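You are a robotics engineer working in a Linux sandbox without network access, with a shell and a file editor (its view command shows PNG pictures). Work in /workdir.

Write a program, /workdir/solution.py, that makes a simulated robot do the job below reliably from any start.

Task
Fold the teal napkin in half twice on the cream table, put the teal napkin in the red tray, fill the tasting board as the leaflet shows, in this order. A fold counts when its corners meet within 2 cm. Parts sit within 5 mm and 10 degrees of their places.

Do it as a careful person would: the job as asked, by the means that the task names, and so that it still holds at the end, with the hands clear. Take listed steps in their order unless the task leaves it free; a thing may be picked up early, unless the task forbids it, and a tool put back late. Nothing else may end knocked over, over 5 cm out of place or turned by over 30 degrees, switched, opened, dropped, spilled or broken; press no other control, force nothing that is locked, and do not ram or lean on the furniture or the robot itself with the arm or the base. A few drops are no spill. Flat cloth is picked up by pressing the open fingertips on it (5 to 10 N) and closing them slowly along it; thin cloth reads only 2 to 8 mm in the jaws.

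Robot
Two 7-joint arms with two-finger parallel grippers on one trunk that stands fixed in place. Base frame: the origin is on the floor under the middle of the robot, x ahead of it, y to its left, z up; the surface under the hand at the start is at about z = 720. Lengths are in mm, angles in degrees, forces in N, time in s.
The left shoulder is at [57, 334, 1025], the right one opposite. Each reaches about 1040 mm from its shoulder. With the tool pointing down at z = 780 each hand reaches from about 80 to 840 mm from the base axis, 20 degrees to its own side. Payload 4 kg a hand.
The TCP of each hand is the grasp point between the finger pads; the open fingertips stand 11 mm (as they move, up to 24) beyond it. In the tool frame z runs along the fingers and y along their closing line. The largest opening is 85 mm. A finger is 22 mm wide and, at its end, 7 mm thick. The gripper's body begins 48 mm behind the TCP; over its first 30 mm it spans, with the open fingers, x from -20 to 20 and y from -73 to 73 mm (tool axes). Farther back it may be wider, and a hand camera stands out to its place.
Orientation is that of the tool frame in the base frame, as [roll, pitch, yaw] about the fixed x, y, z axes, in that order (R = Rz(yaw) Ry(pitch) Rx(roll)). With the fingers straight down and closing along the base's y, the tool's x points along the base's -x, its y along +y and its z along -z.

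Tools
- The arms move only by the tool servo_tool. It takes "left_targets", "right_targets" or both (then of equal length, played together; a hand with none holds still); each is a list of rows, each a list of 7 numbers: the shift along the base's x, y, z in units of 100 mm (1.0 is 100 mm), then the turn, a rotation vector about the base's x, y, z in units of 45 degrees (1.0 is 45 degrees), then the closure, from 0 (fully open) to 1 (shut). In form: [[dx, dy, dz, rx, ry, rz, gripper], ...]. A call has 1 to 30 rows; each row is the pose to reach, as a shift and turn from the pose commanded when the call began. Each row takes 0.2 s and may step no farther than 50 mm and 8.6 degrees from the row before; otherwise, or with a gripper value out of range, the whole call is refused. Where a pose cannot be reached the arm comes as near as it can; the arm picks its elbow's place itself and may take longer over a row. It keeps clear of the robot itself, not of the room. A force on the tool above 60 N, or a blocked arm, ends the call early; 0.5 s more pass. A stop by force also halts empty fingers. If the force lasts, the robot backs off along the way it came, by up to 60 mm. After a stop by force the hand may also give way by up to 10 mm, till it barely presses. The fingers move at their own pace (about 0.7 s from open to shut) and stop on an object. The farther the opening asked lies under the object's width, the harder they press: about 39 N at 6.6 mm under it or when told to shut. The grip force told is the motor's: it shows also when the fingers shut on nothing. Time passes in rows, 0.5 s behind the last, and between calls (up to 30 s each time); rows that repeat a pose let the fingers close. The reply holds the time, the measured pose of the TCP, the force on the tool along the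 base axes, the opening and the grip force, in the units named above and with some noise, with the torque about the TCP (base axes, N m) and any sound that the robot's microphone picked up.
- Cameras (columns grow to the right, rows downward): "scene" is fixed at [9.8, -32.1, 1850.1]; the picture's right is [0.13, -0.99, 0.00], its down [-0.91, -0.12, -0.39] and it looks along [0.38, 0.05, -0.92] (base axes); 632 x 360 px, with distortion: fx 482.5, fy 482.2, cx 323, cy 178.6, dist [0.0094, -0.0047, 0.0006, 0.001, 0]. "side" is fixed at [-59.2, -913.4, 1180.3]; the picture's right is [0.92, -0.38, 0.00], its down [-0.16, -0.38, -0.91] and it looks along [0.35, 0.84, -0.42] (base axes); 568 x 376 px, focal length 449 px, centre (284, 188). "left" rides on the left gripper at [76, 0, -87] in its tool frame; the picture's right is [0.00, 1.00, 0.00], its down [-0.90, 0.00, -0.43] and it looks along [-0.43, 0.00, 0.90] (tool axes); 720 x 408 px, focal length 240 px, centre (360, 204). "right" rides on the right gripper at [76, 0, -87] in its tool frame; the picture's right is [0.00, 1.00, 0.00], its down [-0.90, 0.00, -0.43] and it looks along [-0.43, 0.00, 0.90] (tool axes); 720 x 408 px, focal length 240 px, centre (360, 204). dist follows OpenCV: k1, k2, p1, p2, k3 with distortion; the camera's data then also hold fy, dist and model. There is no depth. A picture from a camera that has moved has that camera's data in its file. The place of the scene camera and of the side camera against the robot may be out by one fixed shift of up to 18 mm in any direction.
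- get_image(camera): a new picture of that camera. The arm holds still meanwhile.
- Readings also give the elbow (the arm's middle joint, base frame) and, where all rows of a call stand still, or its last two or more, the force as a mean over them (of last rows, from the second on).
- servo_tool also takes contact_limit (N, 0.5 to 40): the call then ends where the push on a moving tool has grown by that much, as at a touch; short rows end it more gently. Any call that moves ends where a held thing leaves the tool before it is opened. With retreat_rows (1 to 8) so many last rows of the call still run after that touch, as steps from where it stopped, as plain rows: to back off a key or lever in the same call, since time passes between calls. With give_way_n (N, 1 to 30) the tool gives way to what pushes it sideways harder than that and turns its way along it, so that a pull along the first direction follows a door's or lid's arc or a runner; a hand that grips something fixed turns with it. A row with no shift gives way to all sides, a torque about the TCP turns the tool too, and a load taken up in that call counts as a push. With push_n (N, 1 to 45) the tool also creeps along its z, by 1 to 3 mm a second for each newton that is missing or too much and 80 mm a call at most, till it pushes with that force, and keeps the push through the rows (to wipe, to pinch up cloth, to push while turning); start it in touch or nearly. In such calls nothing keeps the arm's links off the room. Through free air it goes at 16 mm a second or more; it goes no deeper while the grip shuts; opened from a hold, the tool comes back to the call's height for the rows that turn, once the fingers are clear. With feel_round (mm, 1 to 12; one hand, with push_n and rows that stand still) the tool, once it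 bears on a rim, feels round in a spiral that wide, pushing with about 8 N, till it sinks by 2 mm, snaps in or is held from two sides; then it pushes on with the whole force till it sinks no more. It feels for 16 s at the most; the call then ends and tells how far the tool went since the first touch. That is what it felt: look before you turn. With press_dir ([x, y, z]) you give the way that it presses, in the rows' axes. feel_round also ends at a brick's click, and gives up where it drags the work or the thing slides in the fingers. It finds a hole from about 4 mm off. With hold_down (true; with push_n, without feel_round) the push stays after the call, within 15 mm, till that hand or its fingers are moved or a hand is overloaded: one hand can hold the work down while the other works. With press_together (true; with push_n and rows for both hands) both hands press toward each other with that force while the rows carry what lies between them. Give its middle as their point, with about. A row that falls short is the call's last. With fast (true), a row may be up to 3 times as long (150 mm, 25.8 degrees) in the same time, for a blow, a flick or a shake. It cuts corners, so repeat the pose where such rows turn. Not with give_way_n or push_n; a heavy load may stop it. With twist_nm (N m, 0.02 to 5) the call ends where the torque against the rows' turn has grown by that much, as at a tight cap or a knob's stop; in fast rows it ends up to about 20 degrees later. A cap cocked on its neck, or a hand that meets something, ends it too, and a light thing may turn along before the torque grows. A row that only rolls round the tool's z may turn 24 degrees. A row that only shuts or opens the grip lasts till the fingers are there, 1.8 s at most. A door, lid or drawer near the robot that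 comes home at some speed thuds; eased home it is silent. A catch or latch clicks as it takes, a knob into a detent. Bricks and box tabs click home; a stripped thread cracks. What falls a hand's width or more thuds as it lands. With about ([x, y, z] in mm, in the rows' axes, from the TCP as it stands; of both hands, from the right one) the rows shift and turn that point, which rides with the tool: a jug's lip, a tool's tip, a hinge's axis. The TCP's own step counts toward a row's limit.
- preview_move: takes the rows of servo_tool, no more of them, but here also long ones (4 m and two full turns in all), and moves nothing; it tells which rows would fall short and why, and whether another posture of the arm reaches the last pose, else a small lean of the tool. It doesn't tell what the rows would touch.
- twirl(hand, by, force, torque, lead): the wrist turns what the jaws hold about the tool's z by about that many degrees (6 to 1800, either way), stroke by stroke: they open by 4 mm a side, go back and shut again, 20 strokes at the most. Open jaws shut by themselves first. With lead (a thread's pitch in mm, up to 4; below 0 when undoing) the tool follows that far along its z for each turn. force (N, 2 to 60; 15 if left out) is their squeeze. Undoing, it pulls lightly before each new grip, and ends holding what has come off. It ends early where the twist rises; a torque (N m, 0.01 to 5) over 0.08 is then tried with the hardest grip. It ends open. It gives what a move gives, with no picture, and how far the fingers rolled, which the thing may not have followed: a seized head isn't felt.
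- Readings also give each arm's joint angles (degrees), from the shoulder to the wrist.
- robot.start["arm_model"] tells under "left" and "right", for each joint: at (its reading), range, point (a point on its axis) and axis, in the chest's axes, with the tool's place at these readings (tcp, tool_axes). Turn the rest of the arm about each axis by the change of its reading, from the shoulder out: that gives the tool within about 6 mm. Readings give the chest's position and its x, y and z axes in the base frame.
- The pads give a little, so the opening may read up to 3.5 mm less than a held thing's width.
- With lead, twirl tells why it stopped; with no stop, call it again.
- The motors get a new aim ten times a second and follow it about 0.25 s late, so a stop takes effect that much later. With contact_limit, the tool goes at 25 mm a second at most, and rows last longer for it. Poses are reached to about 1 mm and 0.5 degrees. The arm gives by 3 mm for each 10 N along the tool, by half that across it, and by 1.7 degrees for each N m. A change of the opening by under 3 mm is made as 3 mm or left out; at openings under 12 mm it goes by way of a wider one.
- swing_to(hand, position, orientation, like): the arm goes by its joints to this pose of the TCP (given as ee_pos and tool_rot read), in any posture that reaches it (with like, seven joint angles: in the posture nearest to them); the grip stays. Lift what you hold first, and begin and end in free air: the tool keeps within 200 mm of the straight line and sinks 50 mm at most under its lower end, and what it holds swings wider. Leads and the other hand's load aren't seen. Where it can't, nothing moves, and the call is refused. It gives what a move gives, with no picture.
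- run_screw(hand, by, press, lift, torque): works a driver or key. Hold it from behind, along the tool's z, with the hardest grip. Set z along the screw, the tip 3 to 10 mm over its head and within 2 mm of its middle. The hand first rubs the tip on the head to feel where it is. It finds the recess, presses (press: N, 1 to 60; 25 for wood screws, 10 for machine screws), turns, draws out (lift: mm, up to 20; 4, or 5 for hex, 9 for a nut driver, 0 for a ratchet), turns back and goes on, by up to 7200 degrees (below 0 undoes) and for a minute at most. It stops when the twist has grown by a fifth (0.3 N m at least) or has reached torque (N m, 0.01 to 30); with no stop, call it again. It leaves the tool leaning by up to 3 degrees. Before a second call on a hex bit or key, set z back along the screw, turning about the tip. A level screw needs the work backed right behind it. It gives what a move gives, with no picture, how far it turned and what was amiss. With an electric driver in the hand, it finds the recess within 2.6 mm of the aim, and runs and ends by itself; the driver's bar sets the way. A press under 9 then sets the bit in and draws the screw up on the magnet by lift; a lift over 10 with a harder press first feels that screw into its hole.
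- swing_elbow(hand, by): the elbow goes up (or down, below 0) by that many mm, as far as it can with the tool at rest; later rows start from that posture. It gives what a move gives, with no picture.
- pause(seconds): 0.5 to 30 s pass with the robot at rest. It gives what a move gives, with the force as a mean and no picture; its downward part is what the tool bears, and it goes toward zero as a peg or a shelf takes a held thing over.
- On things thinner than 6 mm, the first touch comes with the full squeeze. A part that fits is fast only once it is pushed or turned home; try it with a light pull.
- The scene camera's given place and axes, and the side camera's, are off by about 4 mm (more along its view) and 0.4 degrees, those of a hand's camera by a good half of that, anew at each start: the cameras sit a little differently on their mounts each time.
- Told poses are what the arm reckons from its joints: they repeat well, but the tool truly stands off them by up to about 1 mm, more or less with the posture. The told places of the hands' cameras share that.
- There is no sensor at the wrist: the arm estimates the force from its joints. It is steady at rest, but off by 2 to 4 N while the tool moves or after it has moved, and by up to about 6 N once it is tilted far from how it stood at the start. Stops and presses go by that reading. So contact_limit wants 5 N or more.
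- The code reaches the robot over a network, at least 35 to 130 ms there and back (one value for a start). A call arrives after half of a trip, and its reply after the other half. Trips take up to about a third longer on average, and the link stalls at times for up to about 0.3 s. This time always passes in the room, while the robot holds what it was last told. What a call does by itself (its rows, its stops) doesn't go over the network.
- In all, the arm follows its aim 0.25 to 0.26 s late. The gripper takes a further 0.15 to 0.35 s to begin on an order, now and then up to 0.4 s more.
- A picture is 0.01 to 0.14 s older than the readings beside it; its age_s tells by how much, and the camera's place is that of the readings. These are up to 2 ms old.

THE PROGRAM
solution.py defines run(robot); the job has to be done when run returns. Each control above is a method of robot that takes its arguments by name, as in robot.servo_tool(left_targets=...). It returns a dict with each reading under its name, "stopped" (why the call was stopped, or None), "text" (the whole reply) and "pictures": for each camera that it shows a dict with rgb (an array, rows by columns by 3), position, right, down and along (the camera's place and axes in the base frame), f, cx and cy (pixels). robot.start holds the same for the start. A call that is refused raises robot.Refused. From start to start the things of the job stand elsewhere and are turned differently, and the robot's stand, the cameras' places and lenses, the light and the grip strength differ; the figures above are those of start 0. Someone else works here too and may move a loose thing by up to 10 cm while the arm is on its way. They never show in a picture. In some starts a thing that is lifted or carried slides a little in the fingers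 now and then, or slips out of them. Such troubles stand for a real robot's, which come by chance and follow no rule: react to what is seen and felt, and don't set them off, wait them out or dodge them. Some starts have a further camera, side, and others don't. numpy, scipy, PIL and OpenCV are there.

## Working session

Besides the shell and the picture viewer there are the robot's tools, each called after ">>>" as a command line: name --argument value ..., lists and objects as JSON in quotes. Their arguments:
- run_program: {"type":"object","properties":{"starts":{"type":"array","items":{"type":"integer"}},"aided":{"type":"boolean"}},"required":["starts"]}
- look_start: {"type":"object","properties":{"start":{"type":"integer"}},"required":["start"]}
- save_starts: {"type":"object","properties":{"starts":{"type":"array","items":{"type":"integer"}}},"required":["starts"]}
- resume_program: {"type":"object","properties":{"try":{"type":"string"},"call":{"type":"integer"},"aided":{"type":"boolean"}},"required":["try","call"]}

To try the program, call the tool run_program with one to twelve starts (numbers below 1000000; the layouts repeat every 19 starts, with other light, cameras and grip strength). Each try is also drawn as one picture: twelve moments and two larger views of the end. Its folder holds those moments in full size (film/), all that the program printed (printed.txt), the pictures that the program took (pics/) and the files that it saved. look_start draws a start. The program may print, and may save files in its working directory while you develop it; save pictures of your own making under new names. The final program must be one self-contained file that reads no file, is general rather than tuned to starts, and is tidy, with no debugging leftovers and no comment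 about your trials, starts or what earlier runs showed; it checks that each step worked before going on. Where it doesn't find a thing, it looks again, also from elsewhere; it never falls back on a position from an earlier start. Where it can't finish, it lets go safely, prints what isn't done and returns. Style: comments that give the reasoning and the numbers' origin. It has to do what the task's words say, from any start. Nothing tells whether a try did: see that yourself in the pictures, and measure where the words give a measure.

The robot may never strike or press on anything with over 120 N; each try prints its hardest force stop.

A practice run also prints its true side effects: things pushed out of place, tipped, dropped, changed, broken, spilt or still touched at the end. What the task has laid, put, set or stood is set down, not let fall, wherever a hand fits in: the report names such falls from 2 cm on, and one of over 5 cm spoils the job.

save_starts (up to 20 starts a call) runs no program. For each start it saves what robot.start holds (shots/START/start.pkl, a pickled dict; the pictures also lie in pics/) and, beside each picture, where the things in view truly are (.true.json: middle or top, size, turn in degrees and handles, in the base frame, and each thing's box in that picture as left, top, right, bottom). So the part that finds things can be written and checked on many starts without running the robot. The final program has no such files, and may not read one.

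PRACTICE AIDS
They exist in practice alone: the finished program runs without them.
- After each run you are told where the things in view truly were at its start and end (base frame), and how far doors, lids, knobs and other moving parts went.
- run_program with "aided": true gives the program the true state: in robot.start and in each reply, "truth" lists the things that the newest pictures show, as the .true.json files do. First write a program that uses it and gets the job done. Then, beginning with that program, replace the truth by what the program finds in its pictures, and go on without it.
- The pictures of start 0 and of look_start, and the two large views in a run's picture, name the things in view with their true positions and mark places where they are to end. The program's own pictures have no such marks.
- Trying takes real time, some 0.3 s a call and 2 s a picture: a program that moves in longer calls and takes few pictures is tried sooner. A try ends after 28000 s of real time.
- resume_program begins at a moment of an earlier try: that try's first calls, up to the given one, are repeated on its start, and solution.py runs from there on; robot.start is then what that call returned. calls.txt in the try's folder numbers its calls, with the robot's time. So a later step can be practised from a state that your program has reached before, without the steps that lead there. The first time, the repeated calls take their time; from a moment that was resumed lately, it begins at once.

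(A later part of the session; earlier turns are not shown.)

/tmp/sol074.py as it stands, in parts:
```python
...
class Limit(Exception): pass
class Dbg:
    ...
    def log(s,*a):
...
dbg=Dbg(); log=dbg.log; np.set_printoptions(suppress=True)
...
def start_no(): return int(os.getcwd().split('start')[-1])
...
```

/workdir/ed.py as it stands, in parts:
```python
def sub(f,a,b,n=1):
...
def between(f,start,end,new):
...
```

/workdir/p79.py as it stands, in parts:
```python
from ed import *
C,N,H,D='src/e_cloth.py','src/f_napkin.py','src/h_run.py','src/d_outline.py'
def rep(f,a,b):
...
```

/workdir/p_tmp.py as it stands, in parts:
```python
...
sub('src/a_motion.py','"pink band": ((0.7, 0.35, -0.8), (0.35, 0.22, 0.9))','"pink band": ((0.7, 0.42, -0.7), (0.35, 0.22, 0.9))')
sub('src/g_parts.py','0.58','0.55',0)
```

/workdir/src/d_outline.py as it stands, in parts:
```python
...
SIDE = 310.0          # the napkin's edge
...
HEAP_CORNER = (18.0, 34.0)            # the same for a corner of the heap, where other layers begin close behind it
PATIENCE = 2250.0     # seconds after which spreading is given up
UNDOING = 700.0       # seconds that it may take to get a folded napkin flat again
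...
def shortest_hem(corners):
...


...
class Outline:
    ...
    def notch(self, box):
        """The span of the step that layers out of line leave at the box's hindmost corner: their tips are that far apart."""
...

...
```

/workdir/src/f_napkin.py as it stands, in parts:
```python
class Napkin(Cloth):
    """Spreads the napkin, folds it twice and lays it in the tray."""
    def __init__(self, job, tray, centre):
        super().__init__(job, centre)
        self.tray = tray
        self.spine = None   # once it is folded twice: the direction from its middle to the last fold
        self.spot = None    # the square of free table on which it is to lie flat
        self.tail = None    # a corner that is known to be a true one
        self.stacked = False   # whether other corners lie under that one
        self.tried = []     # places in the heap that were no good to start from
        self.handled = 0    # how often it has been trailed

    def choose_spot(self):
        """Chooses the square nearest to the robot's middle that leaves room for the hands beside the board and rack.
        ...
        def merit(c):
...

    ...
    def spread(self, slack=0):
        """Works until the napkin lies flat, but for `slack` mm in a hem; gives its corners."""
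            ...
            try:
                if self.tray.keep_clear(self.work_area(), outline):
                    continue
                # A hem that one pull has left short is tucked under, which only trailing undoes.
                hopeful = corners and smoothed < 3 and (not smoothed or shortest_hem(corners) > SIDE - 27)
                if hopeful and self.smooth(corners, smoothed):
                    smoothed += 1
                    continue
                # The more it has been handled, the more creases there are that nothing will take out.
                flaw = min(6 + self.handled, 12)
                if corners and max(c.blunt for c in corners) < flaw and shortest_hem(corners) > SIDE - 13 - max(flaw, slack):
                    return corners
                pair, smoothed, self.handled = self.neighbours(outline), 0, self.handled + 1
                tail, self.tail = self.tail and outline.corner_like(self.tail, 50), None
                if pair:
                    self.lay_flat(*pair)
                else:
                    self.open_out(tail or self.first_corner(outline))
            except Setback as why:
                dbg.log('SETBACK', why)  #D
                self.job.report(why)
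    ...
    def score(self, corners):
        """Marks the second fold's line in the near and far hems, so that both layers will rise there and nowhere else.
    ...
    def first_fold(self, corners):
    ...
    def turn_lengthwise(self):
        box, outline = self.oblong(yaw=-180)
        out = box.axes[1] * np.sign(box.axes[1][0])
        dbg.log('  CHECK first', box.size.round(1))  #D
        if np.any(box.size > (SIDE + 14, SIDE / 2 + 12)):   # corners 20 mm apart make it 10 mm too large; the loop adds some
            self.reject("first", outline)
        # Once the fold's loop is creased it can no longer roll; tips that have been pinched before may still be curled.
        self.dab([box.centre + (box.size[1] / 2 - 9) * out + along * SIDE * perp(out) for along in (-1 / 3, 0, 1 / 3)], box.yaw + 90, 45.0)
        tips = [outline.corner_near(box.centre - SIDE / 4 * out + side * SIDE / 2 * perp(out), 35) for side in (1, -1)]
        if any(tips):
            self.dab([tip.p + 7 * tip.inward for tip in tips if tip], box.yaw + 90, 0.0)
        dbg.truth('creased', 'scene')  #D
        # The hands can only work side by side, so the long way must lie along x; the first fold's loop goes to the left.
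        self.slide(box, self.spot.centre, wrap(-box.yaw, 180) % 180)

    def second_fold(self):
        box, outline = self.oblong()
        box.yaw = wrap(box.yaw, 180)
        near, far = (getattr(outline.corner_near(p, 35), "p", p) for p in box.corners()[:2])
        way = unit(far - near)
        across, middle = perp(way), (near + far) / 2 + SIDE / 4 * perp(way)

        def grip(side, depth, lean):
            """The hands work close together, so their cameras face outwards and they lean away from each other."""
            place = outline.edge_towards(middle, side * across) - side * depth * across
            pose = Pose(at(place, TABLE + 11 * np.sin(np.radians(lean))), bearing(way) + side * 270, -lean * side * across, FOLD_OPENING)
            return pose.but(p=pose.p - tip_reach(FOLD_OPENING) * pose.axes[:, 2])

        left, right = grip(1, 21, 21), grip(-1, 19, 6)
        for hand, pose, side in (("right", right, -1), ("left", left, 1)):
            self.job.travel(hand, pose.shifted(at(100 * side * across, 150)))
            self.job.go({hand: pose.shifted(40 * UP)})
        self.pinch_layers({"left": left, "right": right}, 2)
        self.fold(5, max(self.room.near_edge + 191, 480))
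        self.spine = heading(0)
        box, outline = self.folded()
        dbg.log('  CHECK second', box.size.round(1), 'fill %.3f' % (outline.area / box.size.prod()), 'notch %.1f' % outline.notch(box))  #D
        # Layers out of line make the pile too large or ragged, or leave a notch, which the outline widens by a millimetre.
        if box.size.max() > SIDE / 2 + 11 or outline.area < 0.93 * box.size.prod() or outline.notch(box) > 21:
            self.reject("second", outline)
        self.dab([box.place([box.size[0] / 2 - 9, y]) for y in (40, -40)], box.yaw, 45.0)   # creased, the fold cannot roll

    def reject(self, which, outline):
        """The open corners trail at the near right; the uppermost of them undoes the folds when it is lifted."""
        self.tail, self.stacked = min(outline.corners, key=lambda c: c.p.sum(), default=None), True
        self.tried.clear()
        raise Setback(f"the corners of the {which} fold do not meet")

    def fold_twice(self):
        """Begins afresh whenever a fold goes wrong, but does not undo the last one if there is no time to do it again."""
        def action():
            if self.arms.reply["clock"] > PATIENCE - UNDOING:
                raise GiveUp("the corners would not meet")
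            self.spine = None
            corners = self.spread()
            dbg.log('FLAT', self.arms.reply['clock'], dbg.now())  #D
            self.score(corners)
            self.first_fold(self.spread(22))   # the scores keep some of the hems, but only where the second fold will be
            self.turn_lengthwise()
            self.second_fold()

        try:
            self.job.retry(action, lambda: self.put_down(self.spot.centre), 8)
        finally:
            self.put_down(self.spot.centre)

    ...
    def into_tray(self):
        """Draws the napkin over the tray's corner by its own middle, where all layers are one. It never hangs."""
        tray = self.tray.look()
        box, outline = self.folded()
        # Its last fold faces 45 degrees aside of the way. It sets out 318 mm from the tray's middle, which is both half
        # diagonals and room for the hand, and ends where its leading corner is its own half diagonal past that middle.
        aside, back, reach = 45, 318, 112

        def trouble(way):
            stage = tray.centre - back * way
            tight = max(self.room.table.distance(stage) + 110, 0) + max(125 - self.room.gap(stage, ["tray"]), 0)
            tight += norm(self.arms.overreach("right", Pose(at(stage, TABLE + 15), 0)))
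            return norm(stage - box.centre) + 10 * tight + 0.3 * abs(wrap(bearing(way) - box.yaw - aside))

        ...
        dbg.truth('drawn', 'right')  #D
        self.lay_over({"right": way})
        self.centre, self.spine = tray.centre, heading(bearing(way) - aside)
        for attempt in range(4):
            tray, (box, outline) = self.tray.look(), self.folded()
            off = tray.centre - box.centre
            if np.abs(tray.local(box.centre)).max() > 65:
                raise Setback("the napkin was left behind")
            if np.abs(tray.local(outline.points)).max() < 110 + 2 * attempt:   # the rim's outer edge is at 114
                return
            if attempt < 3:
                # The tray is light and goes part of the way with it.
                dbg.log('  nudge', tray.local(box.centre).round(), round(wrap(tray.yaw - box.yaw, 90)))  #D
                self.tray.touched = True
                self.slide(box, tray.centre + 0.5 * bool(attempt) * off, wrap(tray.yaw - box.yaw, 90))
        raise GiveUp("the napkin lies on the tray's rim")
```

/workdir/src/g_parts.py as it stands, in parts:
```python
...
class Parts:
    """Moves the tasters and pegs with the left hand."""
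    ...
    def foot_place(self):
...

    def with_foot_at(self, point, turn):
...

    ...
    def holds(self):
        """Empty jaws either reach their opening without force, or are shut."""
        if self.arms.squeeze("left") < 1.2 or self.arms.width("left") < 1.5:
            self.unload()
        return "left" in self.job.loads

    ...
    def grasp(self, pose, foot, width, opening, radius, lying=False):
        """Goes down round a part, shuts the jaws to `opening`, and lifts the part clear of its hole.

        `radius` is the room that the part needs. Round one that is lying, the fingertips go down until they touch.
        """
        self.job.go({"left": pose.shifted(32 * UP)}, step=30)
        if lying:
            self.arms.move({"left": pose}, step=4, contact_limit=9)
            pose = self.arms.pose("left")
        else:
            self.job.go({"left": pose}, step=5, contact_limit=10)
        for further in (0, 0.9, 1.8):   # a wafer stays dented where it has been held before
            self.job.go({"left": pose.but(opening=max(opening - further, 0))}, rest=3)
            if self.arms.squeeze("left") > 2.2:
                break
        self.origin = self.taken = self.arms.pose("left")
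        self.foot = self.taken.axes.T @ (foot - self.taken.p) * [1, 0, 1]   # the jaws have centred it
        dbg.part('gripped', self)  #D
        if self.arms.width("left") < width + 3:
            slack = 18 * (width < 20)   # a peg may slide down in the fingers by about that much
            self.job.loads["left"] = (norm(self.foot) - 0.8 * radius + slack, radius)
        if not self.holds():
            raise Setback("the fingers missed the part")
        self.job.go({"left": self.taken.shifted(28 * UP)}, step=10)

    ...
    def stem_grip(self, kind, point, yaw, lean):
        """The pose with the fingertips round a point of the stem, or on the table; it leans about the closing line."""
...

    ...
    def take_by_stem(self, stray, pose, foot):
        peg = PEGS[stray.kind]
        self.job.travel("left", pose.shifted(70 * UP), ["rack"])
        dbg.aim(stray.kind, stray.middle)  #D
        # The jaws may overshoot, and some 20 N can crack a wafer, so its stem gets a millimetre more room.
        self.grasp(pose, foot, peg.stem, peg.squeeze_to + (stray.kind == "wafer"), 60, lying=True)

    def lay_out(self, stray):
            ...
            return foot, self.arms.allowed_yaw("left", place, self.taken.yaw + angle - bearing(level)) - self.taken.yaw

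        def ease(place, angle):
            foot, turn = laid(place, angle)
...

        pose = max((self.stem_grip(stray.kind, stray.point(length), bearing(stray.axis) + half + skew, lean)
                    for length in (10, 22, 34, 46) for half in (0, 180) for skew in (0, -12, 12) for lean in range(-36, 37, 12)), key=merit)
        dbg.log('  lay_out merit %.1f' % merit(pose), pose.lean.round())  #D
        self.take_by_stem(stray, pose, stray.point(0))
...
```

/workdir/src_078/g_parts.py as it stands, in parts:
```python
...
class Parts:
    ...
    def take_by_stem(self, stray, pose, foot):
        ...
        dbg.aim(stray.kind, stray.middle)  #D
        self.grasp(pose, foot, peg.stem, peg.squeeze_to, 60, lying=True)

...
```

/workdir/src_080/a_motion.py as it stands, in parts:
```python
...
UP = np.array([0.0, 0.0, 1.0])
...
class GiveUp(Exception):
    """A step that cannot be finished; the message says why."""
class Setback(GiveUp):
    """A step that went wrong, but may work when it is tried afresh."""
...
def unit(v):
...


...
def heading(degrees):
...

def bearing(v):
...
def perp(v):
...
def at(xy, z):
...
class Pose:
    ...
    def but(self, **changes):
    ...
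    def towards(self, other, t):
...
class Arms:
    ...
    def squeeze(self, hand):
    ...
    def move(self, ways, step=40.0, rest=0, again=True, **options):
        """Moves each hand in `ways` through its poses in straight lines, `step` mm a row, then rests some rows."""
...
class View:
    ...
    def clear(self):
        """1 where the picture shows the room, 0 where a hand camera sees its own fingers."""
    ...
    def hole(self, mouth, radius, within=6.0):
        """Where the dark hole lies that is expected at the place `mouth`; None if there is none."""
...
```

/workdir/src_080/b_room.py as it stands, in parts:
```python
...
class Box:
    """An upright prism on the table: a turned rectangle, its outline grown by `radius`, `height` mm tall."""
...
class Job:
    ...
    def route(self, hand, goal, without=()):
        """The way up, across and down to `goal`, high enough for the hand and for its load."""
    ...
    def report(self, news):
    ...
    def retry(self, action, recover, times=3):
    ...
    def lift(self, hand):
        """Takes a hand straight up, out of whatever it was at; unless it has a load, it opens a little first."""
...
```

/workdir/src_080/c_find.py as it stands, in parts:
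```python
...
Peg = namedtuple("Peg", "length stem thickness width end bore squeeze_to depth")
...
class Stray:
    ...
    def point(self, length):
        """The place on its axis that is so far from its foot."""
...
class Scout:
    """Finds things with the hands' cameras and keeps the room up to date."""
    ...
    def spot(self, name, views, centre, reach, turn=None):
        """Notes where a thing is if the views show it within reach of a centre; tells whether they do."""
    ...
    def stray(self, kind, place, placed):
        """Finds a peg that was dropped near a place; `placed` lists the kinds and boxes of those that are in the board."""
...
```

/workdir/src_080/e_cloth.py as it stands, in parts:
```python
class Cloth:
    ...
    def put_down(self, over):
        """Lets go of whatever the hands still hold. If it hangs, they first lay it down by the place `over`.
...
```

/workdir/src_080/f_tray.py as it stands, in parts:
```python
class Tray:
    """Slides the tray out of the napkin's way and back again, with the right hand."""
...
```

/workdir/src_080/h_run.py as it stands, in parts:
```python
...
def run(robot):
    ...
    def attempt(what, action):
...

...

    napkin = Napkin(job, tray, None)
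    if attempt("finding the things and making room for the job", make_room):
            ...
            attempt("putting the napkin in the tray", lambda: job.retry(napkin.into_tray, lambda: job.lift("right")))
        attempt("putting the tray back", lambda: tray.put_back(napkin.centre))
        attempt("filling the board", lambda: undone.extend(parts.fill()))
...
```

View /workdir/view/m.png

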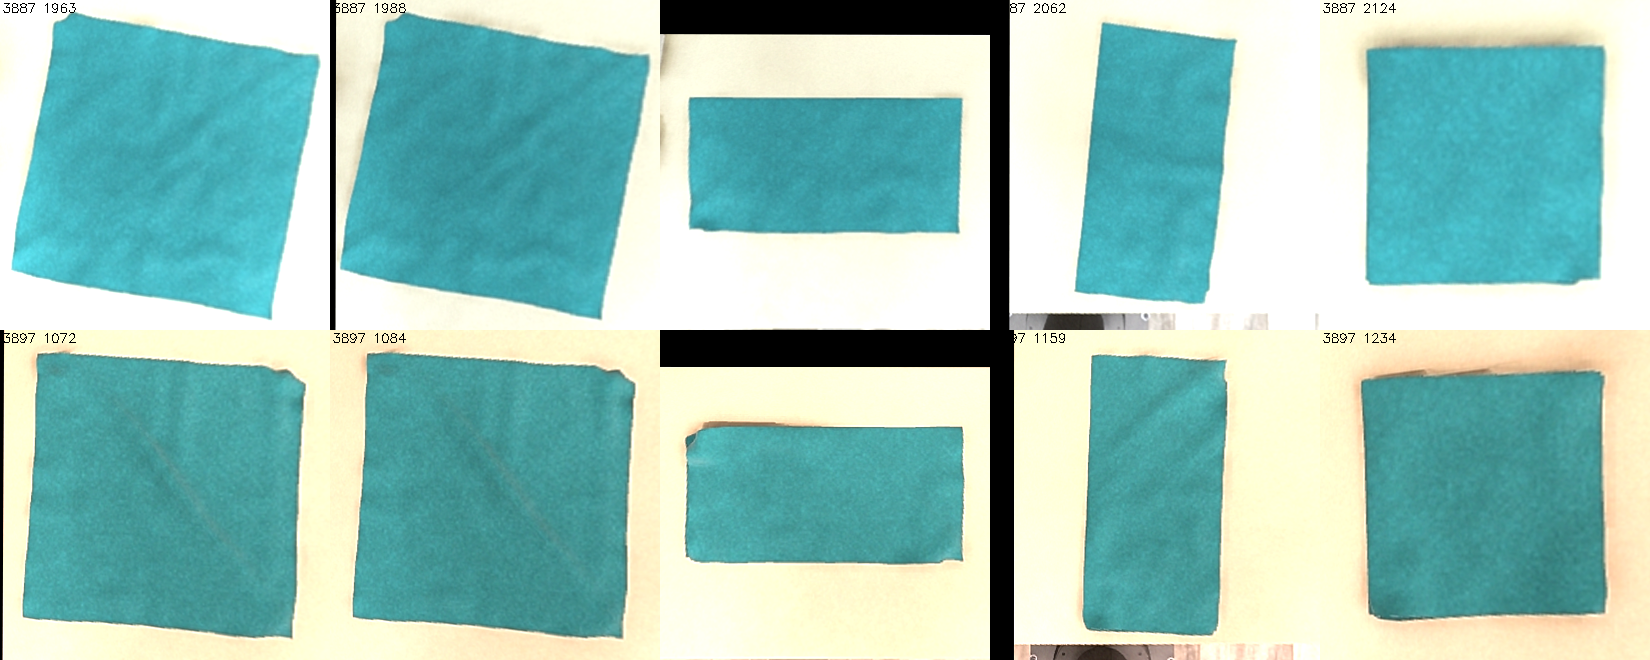

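```bash
cd /workdir && cat ed.py; sed -n 1,16p src/c_find.py; grep -n "def hand_gap" -B2 -A32 src/b_room.py; grep -n "def start_no" -A4 exp/common.py; sed -n 1,25p src/a_motion.py; cat exp/e20.py
```

```text
def sub(f,a,b,n=1):
    s=open(f).read(); assert a in s,(f,a); open(f,'w').write(s.replace(a,b) if n==0 else s.replace(a,b,n))
def between(f,start,end,new):
    s=open(f).read(); i=s.index(start); j=s.index(end,i) if end else len(s); open(f,'w').write(s[:i]+new+s[j:])


# ------------------------------------------------------------------ models
# A model lists groups of points, in the thing's own axes and from the table up, with the shade that each group shows.
# The sizes were measured in pictures of the parts.

BOARD_TOP, WELL_DEPTH, TASTER_TOP, TASTER_RIM, RACK_TOP, RACK_FLOOR = 20.0, 14.0, 59.0, 35.0, 29.0, 7.0
WELLS = dict(zip(FLAVOURS, [(-8, 88), (-8, 8), (-8, -72)]))
HOLES = {(30, 108): "number", (30, 54): "spoon", (30, -26): "spoon", (30, -106): "spoon"}
# A peg has a round stem and a head of some thickness and width; end and bore are the radii of its lower end and of its
# hole. A wafer is brittle, so it gets a light grip.
Peg = namedtuple("Peg", "length stem thickness width end bore squeeze_to depth")
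PEGS = {"number": Peg(88, 9, 9, 28, 3.2, 5.0, 2.0, 14.0), "spoon": Peg(88, 6, 3, 18, 0.0, 3.9, 0.0, 14.0),
        "wafer": Peg(70, 10, 10, 10, 3.2, 5.5, 7.0, 23.0)}
SLOTS = {y: kind for y, kind in zip(range(-120, 121, 40), ["number"] + 3 * ["spoon"] + 3 * ["wafer"])}
SHAPES = {   # footprint, height and rounding
109-        return np.min([np.full(np.shape(points)[:-1], 999.0)] + [box.distance(points) for box in self.solids(without)], axis=0)
110-
111:    def hand_gap(self, pose, without=()):
112-        centres, radii = hand_balls(pose)
113-        wall = self.table.corners()[1, 0] - centres[:, 0]
114-        return float(np.min(np.minimum(self.gap(centres, without), wall) - radii))
115-
116-
117-class Job:
118-    """The arms, the room, and the moves that need both."""
119-
120-    def __init__(self, arms, room):
121-        self.arms, self.room = arms, room
122-        self.loads = {}      # for a hand that carries a part: how far that hangs below the TCP, and its radius
123-        self.stuck = set()   # the hands that have failed to reach an aim since their arm was last straightened
124-
125-    def leaning(self, hand, point, beyond, yaw, opening, level=False):
126-        """The pose that has `point` on its axis, `beyond` mm past the TCP, and leans only as far as reach needs.
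127-
128-        With `level` it leans about the closing line alone, so that both fingertips stay equally high.
129-        """
130-        way = unit(self.arms.overreach(hand, Pose(point + beyond * UP, yaw))[:2])
131-        if level:
132-            way = heading(yaw) * np.sign(heading(yaw) @ way)
133-        for degrees in range(0, 46, 3):
134-            pose = Pose(point, yaw, way * degrees, opening)
135-            pose.p = point - beyond * pose.axes[:, 2]
136-            if self.arms.reaches(hand, pose):
137-                break
138-        return pose
139-
140-    def fingertips_at(self, hand, point, yaw, opening, level=False):
141-        return self.leaning(hand, point, TIP, yaw, opening, level)
142-
143-    def in_reach(self, hand, pose):
65:def start_no(): return int(os.getcwd().split('start')[-1])
66-def _stray(s,st,h):
67-    if not hasattr(st,'middle'): s.log(s.a.reply['clock'],'STRAY none',h); return
68-    out=[]
69-    t=s.near(st.kind,st.middle) if s.a.aided else None
"""Folds the teal napkin twice, lays it in the red tray, and fills the tasting board as the leaflet shows.

The hands' cameras find everything anew at each start. The crumpled napkin is spread by trailing it from its corners.
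Each fold is made by pinching the fold's line with both hands and drawing the hanging halves over the table's edge;
its outline is then measured, and a fold that is out of line is undone and made again. The leaflet's steps are: the
table number, three tasters, a wafer in each taster, and a spoon beside each.

Lengths are in mm, angles in degrees and forces in N, in the robot's base frame.
"""
from collections import namedtuple
from functools import cached_property, partial

import cv2
import numpy as np
from scipy import ndimage, optimize
from scipy.spatial.transform import Rotation

HANDS = ("left", "right")
OTHER = {"left": "right", "right": "left"}
UP = np.array([0.0, 0.0, 1.0])
FULL_OPEN = 85.0
HAND_CAMERA = np.array([76.0, 0.0, -87.0])   # in the tool's axes


class GiveUp(Exception):
run0=run; Arms=X
Dbg.now=lambda s:time.strftime("%H:%M:%S")
def _safe(f):
    def g(*a,**k):
        try: return f(*a,**k)
        except Limit: raise
        except Exception as e: open('log.txt','a').write('DBGERR %r\n'%e)
    return g
for _n in ('truth','cloth','found','aim','part','stray','tipped'): setattr(Dbg,_n,_safe(getattr(Dbg,_n)))
def run(robot):
    dbg.cap=1020
    try: run0(robot)
    except Limit: log('LIMIT')
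```

```bash
cd /workdir && cat > p81.py <<'EOF'
from ed import *
g,f,c,d,h='src/g_parts.py','src/f_napkin.py','src/c_find.py','src/d_outline.py','src/h_run.py'
# wafer
sub(c,'''# hole. A wafer is brittle, so it gets a light grip.''','''# hole. A wafer is brittle and the jaws may overshoot by 10 N, so it gets a grip of only 2 to 4 N.''')
sub(c,'Peg(70, 10, 10, 10, 3.2, 5.5, 7.0, 23.0)','Peg(70, 10, 10, 10, 3.2, 5.5, 8.2, 23.0)')
sub(g,'''        """Empty jaws either reach their opening without force, or are shut."""
        if self.arms.squeeze("left") < 1.2 or''','''        """Empty jaws are shut, or reach their opening without force, which reads up to 0.4 N."""
        if self.arms.squeeze("left") < 0.7 or''')
sub(g,'for further in (0, 0.9, 1.8):','for further in (0, 0.7, 1.4, 2.1):')
sub(g,'self.arms.squeeze("left") > 2.2','self.arms.squeeze("left") > 1.8')
sub(g,'''        # The jaws may overshoot, and some 20 N can crack a wafer, so its stem gets a millimetre more room.
        self.grasp(pose, foot, peg.stem, peg.squeeze_to + (stray.kind == "wafer"), 60, lying=True)''','''        self.grasp(pose, foot, peg.stem, peg.squeeze_to, 60, lying=True)''')
# beside the board
sub(g,'''        pose = max((self.stem_grip(stray.kind, stray.point(length), bearing(stray.axis) + half + skew, lean)
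                    for length in (10, 22, 34, 46) for half in (0, 180) for skew in (0, -12, 12) for lean in range(-36, 37, 12)), key=merit)
''','''        # Where a finger has little room beside the stem, the hand stands off to the other side.
        side = at(perp(unit(stray.axis[:2])), 0)
        grips = [(self.stem_grip(stray.kind, stray.point(length) + aside * side, bearing(stray.axis) + half + skew, lean), aside)
                 for length in (10, 22, 34, 46) for half in (0, 180) for skew in (0, -12, 12) for lean in range(-36, 37, 12)
                 for aside in (0, -6, 6)]
        pose = max(grips, key=lambda grip: merit(grip[0]) - 1.2 * abs(grip[1]))[0]
''')
# dog's ears
sub(f,'''        self.handled = 0    # how often it has been trailed
''','''        self.handled = 0    # how often it has been trailed
        self.eared = 0      # how often a dog's ear was the reason for that
''')
sub(f,'''                # The more it has been handled, the more creases there are that nothing will take out.
                flaw = min(6 + self.handled, 12)
                if corners and max(c.blunt for c in corners) < flaw and shortest_hem(corners) > SIDE - 13 - max(flaw, slack):
                    return corners
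''','''                # The more it has been handled, the more creases there are that nothing will take out. A dog's ear puts
                # its tip out of place by twice what it blunts the corner, and the folds will hide it.
                if corners and shortest_hem(corners) > SIDE - 13 - max(min(6 + self.handled, 12), slack):
                    if max(c.blunt for c in corners) < min(6 + self.eared, 11) + bool(slack):
                        return corners
                    self.eared += 1
''')
# checks of the folds
sub(f,'''            self.reject("first", outline)''','''            self.reject(outline, heading(-135), "the corners of the first fold do not meet")''')
sub(f,'''        if box.size.max() > SIDE / 2 + 11 or outline.area < 0.93 * box.size.prod() or outline.notch(box) > 21:
            self.reject("second", outline)''','''        if box.size.max() > SIDE / 2 + 11 or outline.area < 0.93 * box.size.prod() or outline.notch(box) > 19:
            self.reject(outline, heading(box.yaw - 135), "the corners of the second fold do not meet")''')
between(f,'    def reject(self','    def fold_twice','''    def reject(self, outline, way, why):
        """The open corners lie farthest along `way`; the uppermost of them undoes the folds when it is lifted."""
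        self.tail, self.stacked = max(outline.corners, key=lambda c: c.p @ way, default=None), True
        self.tried.clear()
        raise Setback(why)

''')
sub(f,'''                raise GiveUp("the corners would not meet")''','''                raise GiveUp("no time is left to make the corners meet")''')
open(f,'a').write('''
    def check_in_tray(self):
        """Drawing the napkin may have shifted its layers. It rounds the pile a little, so the limits are wider here."""
        box, outline = self.folded()
        dbg.log('  CHECK tray', box.size.round(1), 'fill %.3f' % (outline.area / box.size.prod()), 'notch %.1f' % outline.notch(box))  #D
        if outline.area < 0.92 * box.size.prod() or outline.notch(box) > 21:
            self.reject(outline, heading(box.yaw - 135), "the corners no longer meet in the tray")
''')
sub(d,'PATIENCE = 2250.0 ','PATIENCE = 6000.0 ')
between(h,'''    napkin = Napkin(job''','''        attempt("putting the tray back"''','''    def fold_and_lay():
        """If the folds do not last the way into the tray, both steps are done again."""
        while True:
            folded = attempt("folding the napkin", napkin.fold_twice)
            if napkin.spine is None:
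                raise GiveUp("it is not folded")
            if napkin.laid is None or folded:
                job.retry(napkin.into_tray, lambda: job.lift("right"))
            try:
                return folded and napkin.check_in_tray()
            except Setback as why:
                job.report(why)

    napkin = Napkin(job, tray, None)
    if attempt("finding the things and making room for the job", make_room):
        attempt("clearing the table", set_tasters_aside)
        attempt("putting the napkin in the tray", fold_and_lay)
''')
EOF
python3 p81.py; cat src/h_run.py; grep -n "def retry" -A12 src/b_room.py; grep -n "def view" -A22 src/b_room.py; grep -n "def travel" -A16 src/b_room.py;  grep -n "def park" -A16 src/b_room.py
```

```text
# --------------------------------------------------------------------- job

def run(robot):
    job = Job(Arms(robot), Room())
    scout = Scout(job)
    tray, parts, undone = Tray(job, scout), Parts(job, scout), []

    def attempt(what, action):
        try:
            action()
            job.report("finished " + what)
            dbg.log('DONE', what, job.arms.reply['clock'], dbg.now())  #D
            return True
        except (GiveUp, ValueError, IndexError) as why:   # the last two come of a picture that shows nothing usable
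            undone.append(f"{what}: {why}")
            dbg.log('GIVEUP', undone[-1])  #D
            return False

    def make_room():
        napkin.centre = scout.survey().centre
        napkin.choose_spot()
        tray.clear_away(napkin.work_area(), napkin.centre)

    def set_tasters_aside():
        try:
            parts.clear_away(napkin.spot)
        finally:
            parts.put_back()

    def fold_and_lay():
        """If the folds do not last the way into the tray, both steps are done again."""
        while True:
            folded = attempt("folding the napkin", napkin.fold_twice)
            if napkin.spine is None:
                raise GiveUp("it is not folded")
            if napkin.laid is None or folded:
                job.retry(napkin.into_tray, lambda: job.lift("right"))
            try:
                return folded and napkin.check_in_tray()
            except Setback as why:
                job.report(why)

    napkin = Napkin(job, tray, None)
    if attempt("finding the things and making room for the job", make_room):
        attempt("clearing the table", set_tasters_aside)
        attempt("putting the napkin in the tray", fold_and_lay)
        attempt("putting the tray back", lambda: tray.put_back(napkin.centre))
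        attempt("filling the board", lambda: undone.extend(parts.fill()))
        for hand in HANDS:
            attempt(f"clearing the {hand} hand", lambda: job.park(hand))
    dbg.truth('END', 'scene')  #D
    print("Not done: " + "; ".join(undone) if undone else "The job is done.")
194:    def retry(self, action, recover, times=3):
195-        for attempt in range(times):
196-            try:
197-                if attempt:
198-                    recover()
199-                return action()
200-            except Setback as why:
201-                dbg.log('SETBACK', why)  #D
202-                reason = str(why)
203-                self.report(reason)
204-        raise GiveUp(reason)
205-
206-    def lift(self, hand):
223:    def view(self, hand, xy, height, yaw):
224-        """A picture of a place from above; since it tells where it was taken, the arm need not get all the way."""
225-        # The first and third joints creep round against each other as the hand goes to and fro.
226-        if hand not in self.loads and abs(self.arms.reply[hand + "_joint angles"][0]) > 85:
227-            dbg.log('UNWIND', hand, self.arms.reply[hand + "_joint angles"])  #D
228-            self.park(hand)
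229-            self.straighten(hand)
230-        while height < 450 and self.room.hand_gap(self.camera_over(hand, xy, height, yaw)) < 15:
231-            height += 20
232-        try:
233-            self.travel(hand, self.camera_over(hand, xy, height, yaw))
234-        except Setback:
235-            if self.arms.pose(hand).p[2] < TABLE + 150:
236-                raise
237-        return self.arms.picture(hand)
238-
239-    def park(self, hand):
240-        """Takes a hand up and to its own side, out of the other arm's way and of its camera's view."""
241-        side = 1 if hand == "left" else -1
242-        goal = Pose([340, side * 400 - 70, 1050], side * 90)
243-        if norm(self.arms.pose(hand).p - goal.p) > 20 and self.arms.move({hand: self.route(hand, goal)}, step=45):
244-            self.lift(hand)
245-            self.straighten(hand)
176:    def travel(self, hand, goal, without=()):
177-        """Goes to `goal`; if the other hand is idle and near the way, that one is parked first."""
178-        start, end, goal = self.route(hand, goal, without)
179-        other = self.arms.pose(OTHER[hand])
180-        if OTHER[hand] not in self.loads and other.opening > 30 and other.p[2] > TABLE + 120:
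181-            if min(hands_gap(pose, other) for pose in (start.towards(end, 0.5), end, goal)) < 70:
182-                self.park(OTHER[hand])
183-        self.go({hand: [start, end, goal]}, step=32 if hand in self.loads else 45)
184-
185-    def go(self, ways, **options):
186-        stopped = self.arms.move(ways, **options)
187-        if stopped:
188-            self.stuck |= set(ways)
189-            raise Setback(stopped)
190-
191-    def report(self, news):
192-        print(f"{self.arms.reply['clock']:.0f} s: {news}")
239:    def park(self, hand):
240-        """Takes a hand up and to its own side, out of the other arm's way and of its camera's view."""
241-        side = 1 if hand == "left" else -1
242-        goal = Pose([340, side * 400 - 70, 1050], side * 90)
243-        if norm(self.arms.pose(hand).p - goal.p) > 20 and self.arms.move({hand: self.route(hand, goal)}, step=45):
244-            self.lift(hand)
245-            self.straighten(hand)
```

```bash
cd /workdir && cat > p82.py <<'EOF'
from ed import *
g,f,c,d,h='src/g_parts.py','src/f_napkin.py','src/c_find.py','src/d_outline.py','src/h_run.py'
between(h,'    def fold_and_lay','    napkin = Napkin(job','''    def fold_and_lay():
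        """If the folds do not last the way into the tray, both steps are done again."""
        while True:
            folded = attempt("folding the napkin", napkin.fold_twice)
            if napkin.spine is None:
                raise GiveUp("it is not folded")
            pile = job.retry(napkin.into_tray, lambda: job.lift("right"))
            if not folded or napkin.still_folded(*pile):
                return

''')
between(f,'    def check_in_tray',None,'''    def still_folded(self, box, outline):
        """Drawing the napkin may have shifted its layers. It also rounds the pile a little, so the limits are wider here."""
        dbg.log('  CHECK tray', box.size.round(1), 'fill %.3f' % (outline.area / box.size.prod()), 'notch %.1f' % outline.notch(box))  #D
        if outline.area > 0.92 * box.size.prod() and outline.notch(box) < 21:
            return True
        self.job.report("the corners no longer meet in the tray")
        self.plan_undoing(outline, box.yaw)
        return False
''')
sub(f,'''            self.reject(outline, heading(-135), "the corners of the first fold do not meet")''','''            self.plan_undoing(outline)
            raise Setback("the corners of the first fold do not meet")''')
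sub(f,'''            self.reject(outline, heading(box.yaw - 135), "the corners of the second fold do not meet")''','''            self.plan_undoing(outline)
            raise Setback("the corners of the second fold do not meet")''')
between(f,'    def reject(self','        try:\n            self.job.retry(action','''    def plan_undoing(self, outline, yaw=0.0):
        """The open corners trail at the right behind a fold that faces along `yaw`; lifting the uppermost undoes it all."""
        if self.arms.reply["clock"] > PATIENCE - UNDOING:
            raise GiveUp("the corners do not meet, and no time is left to begin afresh")
        self.tail, self.stacked = min(outline.corners, key=lambda c: c.p @ heading(yaw + 45), default=None), True
        self.tried.clear()

    def fold_twice(self):
        """Begins afresh whenever a fold goes wrong."""
        def action():
            self.spine = None
            corners = self.spread()
            dbg.log('FLAT', self.arms.reply['clock'], dbg.now())  #D
            self.score(corners)
            self.first_fold(self.spread(22))   # the scores keep some of the hems, but only where the second fold will be
            self.turn_lengthwise()
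            self.second_fold()

''')
sub(f,'lambda: self.put_down(self.spot.centre), 8)','lambda: self.put_down(self.spot.centre), 15)')
sub(f,'''outer edge is at 114
                return
''','''outer edge is at 114
                return box, outline
''')
sub(f,'''It never hangs."""
        tray = self''','''It never hangs.

        Gives the rectangle and the outline of the napkin in the tray.
        """
        tray = self''')
EOF
python3 p82.py; ./build.sh common e20; python3 m3.py 3801 | tail -4
cat > exp/e23.py <<'EOF'
run0=run; Arms=X
Dbg.now=lambda s:time.strftime("%M:%S")
def run(robot):
    k=start_no(); dbg.cap2=300; rng=np.random.default_rng(k)
    todo={'wafer in vanilla'} if k%2 else set()
    ins,ff,sv=Parts.insert,Parts.find_foot,Scout.survey
    def survey(s):
        o=sv(s); s.room.things['napkin']=Box(o.centre,0,(0,0),50,120); return o
    def insert(s,kind,name,*a):
        s.name=name
        if kind!='wafer':
            if kind=='spoon': raise Limit()
            return
        return ins(s,kind,name,*a)
    def find_foot(s,kind,mouth,turn):
        ff(s,kind,mouth,turn)
        if s.name in todo:
            todo.remove(s.name); now=s.arms.pose('left'); goal=s.with_foot_at(mouth+35*UP,turn); t=0.1
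            a,b,_=s.job.route('left',goal); p=a.towards(b,t); s.arms.move({'left':[a,a.towards(b,t/2),p.but(opening=30.)]},step=20,rest=3)
            log('DROP',kind,round(t,2),s.foot_place().round()); raise Setback('drop')
    Parts.insert,Parts.find_foot,Scout.survey=insert,find_foot,survey
    Tray.clear_away=lambda *a:None
    Parts.clear_away=lambda *a:None
    Tray.put_back=lambda *a:None
    def no(s): raise GiveUp('skipped')
    Napkin.fold_twice=no
    try: run0(robot)
    except Limit: log('LIMIT',dbg.now())
    raise SystemError('experiment over')
EOF
./build.sh common e23
```

```text
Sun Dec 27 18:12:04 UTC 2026
782 s: finished clearing the right hand
The job is done.
   edge 350 tray [ 736. -493.] -39 cleared [ 566. -593.]
   ['spot [ 525. -175.]']
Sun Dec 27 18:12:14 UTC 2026
```

>>> run_program --starts '[3890,3886,3893,3895]' --aided true

```text
start 3890: the program crashed; ended at 182 s after 113 calls; force stops 0; side effects: none; picture: runs/082_start3890/film.png
truly, at the start (base frame, mm): teal napkin middle [423.0, -102.0, 739.0], its own corners [[463.0, -1.0, 722.0], [467.0, -107.0, 721.0], [434.0, -214.0, 721.0], [340.0, -65.0, 721.0]], 23% lying open; cream table top [505.0, -100.0, 720.0], turned -90.0 degrees; red tray top [465.0, -477.0, 724.0], turned -106.0 degrees; vanilla taster middle [472.0, 372.0, 750.0], turned -89.0 degrees; wafer roll middle [551.0, 352.0, 762.0], turned -92.0 degrees; gelato spoon middle [547.0, 232.0, 771.0], turned -92.0 degrees; strawberry taster middle [467.0, 100.0, 750.0], turned -32.0 degrees; wafer roll middle [550.0, 312.0, 762.0], turned -92.0 degrees; gelato spoon middle [546.0, 192.0, 771.0], turned -92.0 degrees; chocolate taster middle [441.0, 265.0, 750.0], turned 2.0 degrees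; wafer roll middle [549.0, 272.0, 762.0], turned -92.0 degrees; gelato spoon middle [545.0, 152.0, 771.0], turned -92.0 degrees; table number middle [544.0, 112.0, 771.0], turned -92.0 degrees; tasting leaflet middle [694.0, 302.0, 853.0], turned -90.0 degrees; garnish rack middle [547.0, 232.0, 734.0], turned -92.0 degrees; tasting board middle [330.0, 225.0, 730.0], turned -90.0 degrees
truly, at the end (base frame, mm): teal napkin middle [423.0, -102.0, 739.0], its own corners [[463.0, -1.0, 722.0], [467.0, -107.0, 721.0], [434.0, -214.0, 721.0], [340.0, -65.0, 721.0]], 23% lying open; cream table top [505.0, -100.0, 720.0], turned -90.0 degrees; red tray top [465.0, -477.0, 724.0], turned -106.0 degrees; vanilla taster middle [323.0, 311.0, 756.0], turned -88.0 degrees; wafer roll middle [323.0, 151.0, 797.0], turned -88.0 degrees; gelato spoon middle [547.0, 232.0, 771.0], turned -92.0 degrees; strawberry taster middle [323.0, 232.0, 756.0], turned -42.0 degrees; wafer roll middle [323.0, 232.0, 797.0], turned -103.0 degrees; gelato spoon middle [546.0, 192.0, 771.0], turned -92.0 degrees; chocolate taster middle [323.0, 151.0, 756.0], turned -3.0 degrees; wafer roll middle [323.0, 312.0, 797.0], turned -89.0 degrees; gelato spoon middle [545.0, 152.0, 771.0], turned -92.0 degrees; table number middle [544.0, 112.0, 771.0], turned -92.0 degrees; tasting board middle [331.0, 224.0, 730.0], turned -90.0 degrees; garnish rack middle [547.0, 232.0, 734.0], turned -92.0 degrees; red tray middle [465.0, -477.0, 730.0], turned -106.0 degrees
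50 s: finished finding the things and making room for the job
50 s: finished clearing the table
50 s: finished putting the tray back
Traceback (most recent call last):
  File "solution.py", line 2699, in run
    raise SystemError('experiment over')
SystemError: experiment over

start 3886: the program crashed; ended at 326 s after 208 calls; force stops 0; side effects: none; picture: runs/082_start3886/film.png
truly, at the start (base frame, mm): teal napkin middle [588.0, -137.0, 740.0], its own corners [[598.0, -18.0, 721.0], [652.0, -113.0, 721.0], [630.0, -250.0, 741.0], [494.0, -143.0, 721.0]], 24% lying open; cream table top [655.0, -50.0, 720.0], turned -90.0 degrees; red tray top [741.0, -284.0, 724.0], turned -93.0 degrees; vanilla taster middle [618.0, 370.0, 750.0], turned -86.0 degrees; wafer roll middle [659.0, 299.0, 762.0], turned -85.0 degrees; gelato spoon middle [669.0, 179.0, 771.0], turned -85.0 degrees; strawberry taster middle [494.0, 73.0, 750.0], turned -112.0 degrees; wafer roll middle [662.0, 259.0, 762.0], turned -85.0 degrees; gelato spoon middle [672.0, 139.0, 771.0], turned -85.0 degrees; chocolate taster middle [573.0, 85.0, 750.0], turned 101.0 degrees; wafer roll middle [666.0, 219.0, 762.0], turned -85.0 degrees; gelato spoon middle [676.0, 99.0, 771.0], turned -85.0 degrees; table number middle [679.0, 59.0, 771.0], turned -85.0 degrees; tasting board middle [480.0, 275.0, 730.0], turned -90.0 degrees; garnish rack middle [669.0, 179.0, 734.0], turned -85.0 degrees; tasting leaflet middle [833.0, 371.0, 853.0], turned -90.0 degrees
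truly, at the end (base frame, mm): teal napkin middle [588.0, -137.0, 740.0], its own corners [[598.0, -18.0, 721.0], [652.0, -113.0, 721.0], [630.0, -250.0, 741.0], [494.0, -143.0, 721.0]], 24% lying open; cream table top [655.0, -50.0, 720.0], turned -90.0 degrees; red tray top [741.0, -284.0, 724.0], turned -93.0 degrees; vanilla taster middle [473.0, 363.0, 756.0], turned -86.0 degrees; wafer roll middle [471.0, 203.0, 797.0], turned -79.0 degrees; gelato spoon middle [670.0, 179.0, 771.0], turned -86.0 degrees; strawberry taster middle [472.0, 282.0, 756.0], turned -118.0 degrees; wafer roll middle [664.0, 259.0, 762.0], turned -84.0 degrees; gelato spoon middle [673.0, 139.0, 771.0], turned -86.0 degrees; chocolate taster middle [472.0, 203.0, 756.0], turned 99.0 degrees; wafer roll middle [472.0, 363.0, 797.0], turned -85.0 degrees; gelato spoon middle [676.0, 99.0, 771.0], turned -86.0 degrees; table number middle [679.0, 60.0, 771.0], turned -86.0 degrees; tasting board middle [480.0, 275.0, 730.0], turned -90.0 degrees; garnish rack middle [670.0, 179.0, 734.0], turned -86.0 degrees; tasting leaflet middle [833.0, 371.0, 853.0], turned -90.0 degrees
41 s: finished finding the things and making room for the job
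41 s: finished clearing the table
41 s: finished putting the tray back
117 s: stopped in row 4 (left hand): the held thing left the tool; the commanded pose is now the measured one
149 s: stopped in row 4 (left hand): the held thing left the tool; the commanded pose is now the measured one
182 s: stopped in row 4 (left hand): the held thing left the tool; the commanded pose is now the measured one
240 s: stopped in row 1 (left hand): the held thing left the tool; the commanded pose is now the measured one
Traceback (most recent call last):
  File "solution.py", line 2699, in run
    raise SystemError('experiment over')
SystemError: experiment over

start 3893: the program crashed; ended at 257 s after 164 calls; force stops 0; side effects: none; picture: runs/082_start3893/film.png
truly, at the start (base frame, mm): teal napkin middle [605.0, -165.0, 740.0], its own corners [[636.0, -47.0, 721.0], [671.0, -148.0, 721.0], [661.0, -232.0, 721.0], [495.0, -160.0, 722.0]], 23% lying open; cream table top [655.0, -150.0, 720.0], turned -90.0 degrees; red tray top [627.0, -420.0, 724.0], turned -102.0 degrees; vanilla taster middle [593.0, 199.0, 750.0], turned -117.0 degrees; wafer roll middle [690.0, 302.0, 762.0], turned -86.0 degrees; gelato spoon middle [698.0, 182.0, 771.0], turned -86.0 degrees; strawberry taster middle [601.0, 10.0, 750.0], turned 69.0 degrees; wafer roll middle [693.0, 262.0, 762.0], turned -86.0 degrees; gelato spoon middle [701.0, 142.0, 771.0], turned -86.0 degrees; chocolate taster middle [604.0, 341.0, 750.0], turned -65.0 degrees; wafer roll middle [695.0, 222.0, 762.0], turned -86.0 degrees; gelato spoon middle [704.0, 102.0, 771.0], turned -86.0 degrees; table number middle [707.0, 62.0, 771.0], turned -86.0 degrees; tasting board middle [480.0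, 175.0, 730.0], turned -90.0 degrees; garnish rack middle [698.0, 182.0, 734.0], turned -86.0 degrees; tasting leaflet middle [849.0, 259.0, 853.0], turned -91.0 degrees
truly, at the end (base frame, mm): teal napkin middle [605.0, -165.0, 740.0], its own corners [[636.0, -47.0, 721.0], [671.0, -148.0, 721.0], [661.0, -232.0, 721.0], [495.0, -160.0, 722.0]], 23% lying open; red tray top [627.0, -420.0, 724.0], turned -102.0 degrees; vanilla taster middle [472.0, 262.0, 756.0], turned -112.0 degrees; wafer roll middle [472.0, 102.0, 797.0], turned -90.0 degrees; gelato spoon middle [698.0, 182.0, 771.0], turned -86.0 degrees; strawberry taster middle [472.0, 182.0, 756.0], turned 69.0 degrees; wafer roll middle [472.0, 182.0, 797.0], turned -89.0 degrees; gelato spoon middle [701.0, 142.0, 771.0], turned -86.0 degrees; chocolate taster middle [472.0, 102.0, 756.0], turned -66.0 degrees; wafer roll middle [472.0, 262.0, 797.0], turned -101.0 degrees; gelato spoon middle [704.0, 102.0, 771.0], turned -86.0 degrees; table number middle [707.0, 62.0, 771.0], turned -86.0 degrees; tasting board middle [480.0, 174.0, 730.0], turned -90.0 degrees; garnish rack middle [698.0, 182.0, 734.0], turned -86.0 degrees; tasting leaflet middle [849.0, 259.0, 853.0], turned -91.0 degrees; red tray middle [627.0, -420.0, 730.0], turned -102.0 degrees
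40 s: finished finding the things and making room for the job
40 s: finished clearing the table
40 s: finished putting the tray back
119 s: drop
Traceback (most recent call last):
  File "solution.py", line 2699, in run
    raise SystemError('experiment over')
SystemError: experiment over

start 3895: the program crashed; ended at 227 s after 129 calls; force stops 0; side effects: none; picture: runs/082_start3895/film.png
truly, at the start (base frame, mm): teal napkin middle [493.0, -136.0, 740.0], its own corners [[496.0, -26.0, 721.0], [550.0, -143.0, 739.0], [552.0, -195.0, 721.0], [437.0, -163.0, 721.0]], 21% lying open; cream table top [505.0, -100.0, 720.0], turned -90.0 degrees; red tray top [384.0, -403.0, 724.0], turned -84.0 degrees; vanilla taster middle [428.0, 224.0, 750.0], turned 161.0 degrees; wafer roll middle [557.0, 356.0, 762.0], turned -95.0 degrees; gelato spoon middle [547.0, 237.0, 771.0], turned -95.0 degrees; strawberry taster middle [460.0, 82.0, 750.0], turned -44.0 degrees; wafer roll middle [554.0, 317.0, 762.0], turned -95.0 degrees; gelato spoon middle [543.0, 197.0, 771.0], turned -95.0 degrees; chocolate taster middle [466.0, 393.0, 750.0], turned 99.0 degrees; wafer roll middle [550.0, 277.0, 762.0], turned -95.0 degrees; gelato spoon middle [540.0, 157.0, 771.0], turned -95.0 degrees; table number middle [536.0, 117.0, 771.0], turned -95.0 degrees; tasting leaflet middle [699.0, 310.0, 853.0], turned -90.0 degrees; garnish rack middle [547.0, 237.0, 734.0], turned -95.0 degrees; tasting board middle [330.0, 225.0, 730.0], turned -90.0 degrees
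truly, at the end (base frame, mm): teal napkin middle [493.0, -136.0, 740.0], its own corners [[496.0, -26.0, 721.0], [550.0, -143.0, 739.0], [552.0, -195.0, 721.0], [437.0, -163.0, 721.0]], 21% lying open; cream table top [505.0, -100.0, 720.0], turned -90.0 degrees; red tray top [384.0, -403.0, 724.0], turned -84.0 degrees; vanilla taster middle [315.0, 318.0, 760.0], turned -122.0 degrees; wafer roll middle [556.0, 356.0, 762.0], turned -95.0 degrees; gelato spoon middle [546.0, 237.0, 771.0], turned -95.0 degrees; strawberry taster middle [324.0, 234.0, 756.0], turned -43.0 degrees; wafer roll middle [323.0, 155.0, 797.0], turned -100.0 degrees; gelato spoon middle [543.0, 197.0, 771.0], turned -95.0 degrees; chocolate taster middle [324.0, 154.0, 756.0], turned 127.0 degrees; wafer roll middle [324.0, 235.0, 797.0], turned -92.0 degrees; gelato spoon middle [539.0, 157.0, 771.0], turned -95.0 degrees; table number middle [536.0, 117.0, 771.0], turned -95.0 degrees; tasting board middle [332.0, 226.0, 730.0], turned -90.0 degrees; garnish rack middle [546.0, 237.0, 734.0], turned -95.0 degrees; red tray middle [384.0, -403.0, 730.0], turned -84.0 degrees
50 s: finished finding the things and making room for the job
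50 s: finished clearing the table
50 s: finished putting the tray back
71 s: stopped in row 15 (left hand): the held thing left the tool; the commanded pose is now the measured one
96 s: the vanilla taster's top is not to be seen
115 s: the arm fell short of its aim
140 s: the arm fell short of its aim
Traceback (most recent call last):
  File "solution.py", line 2699, in run
    raise SystemError('experiment over')
SystemError: experiment over
```

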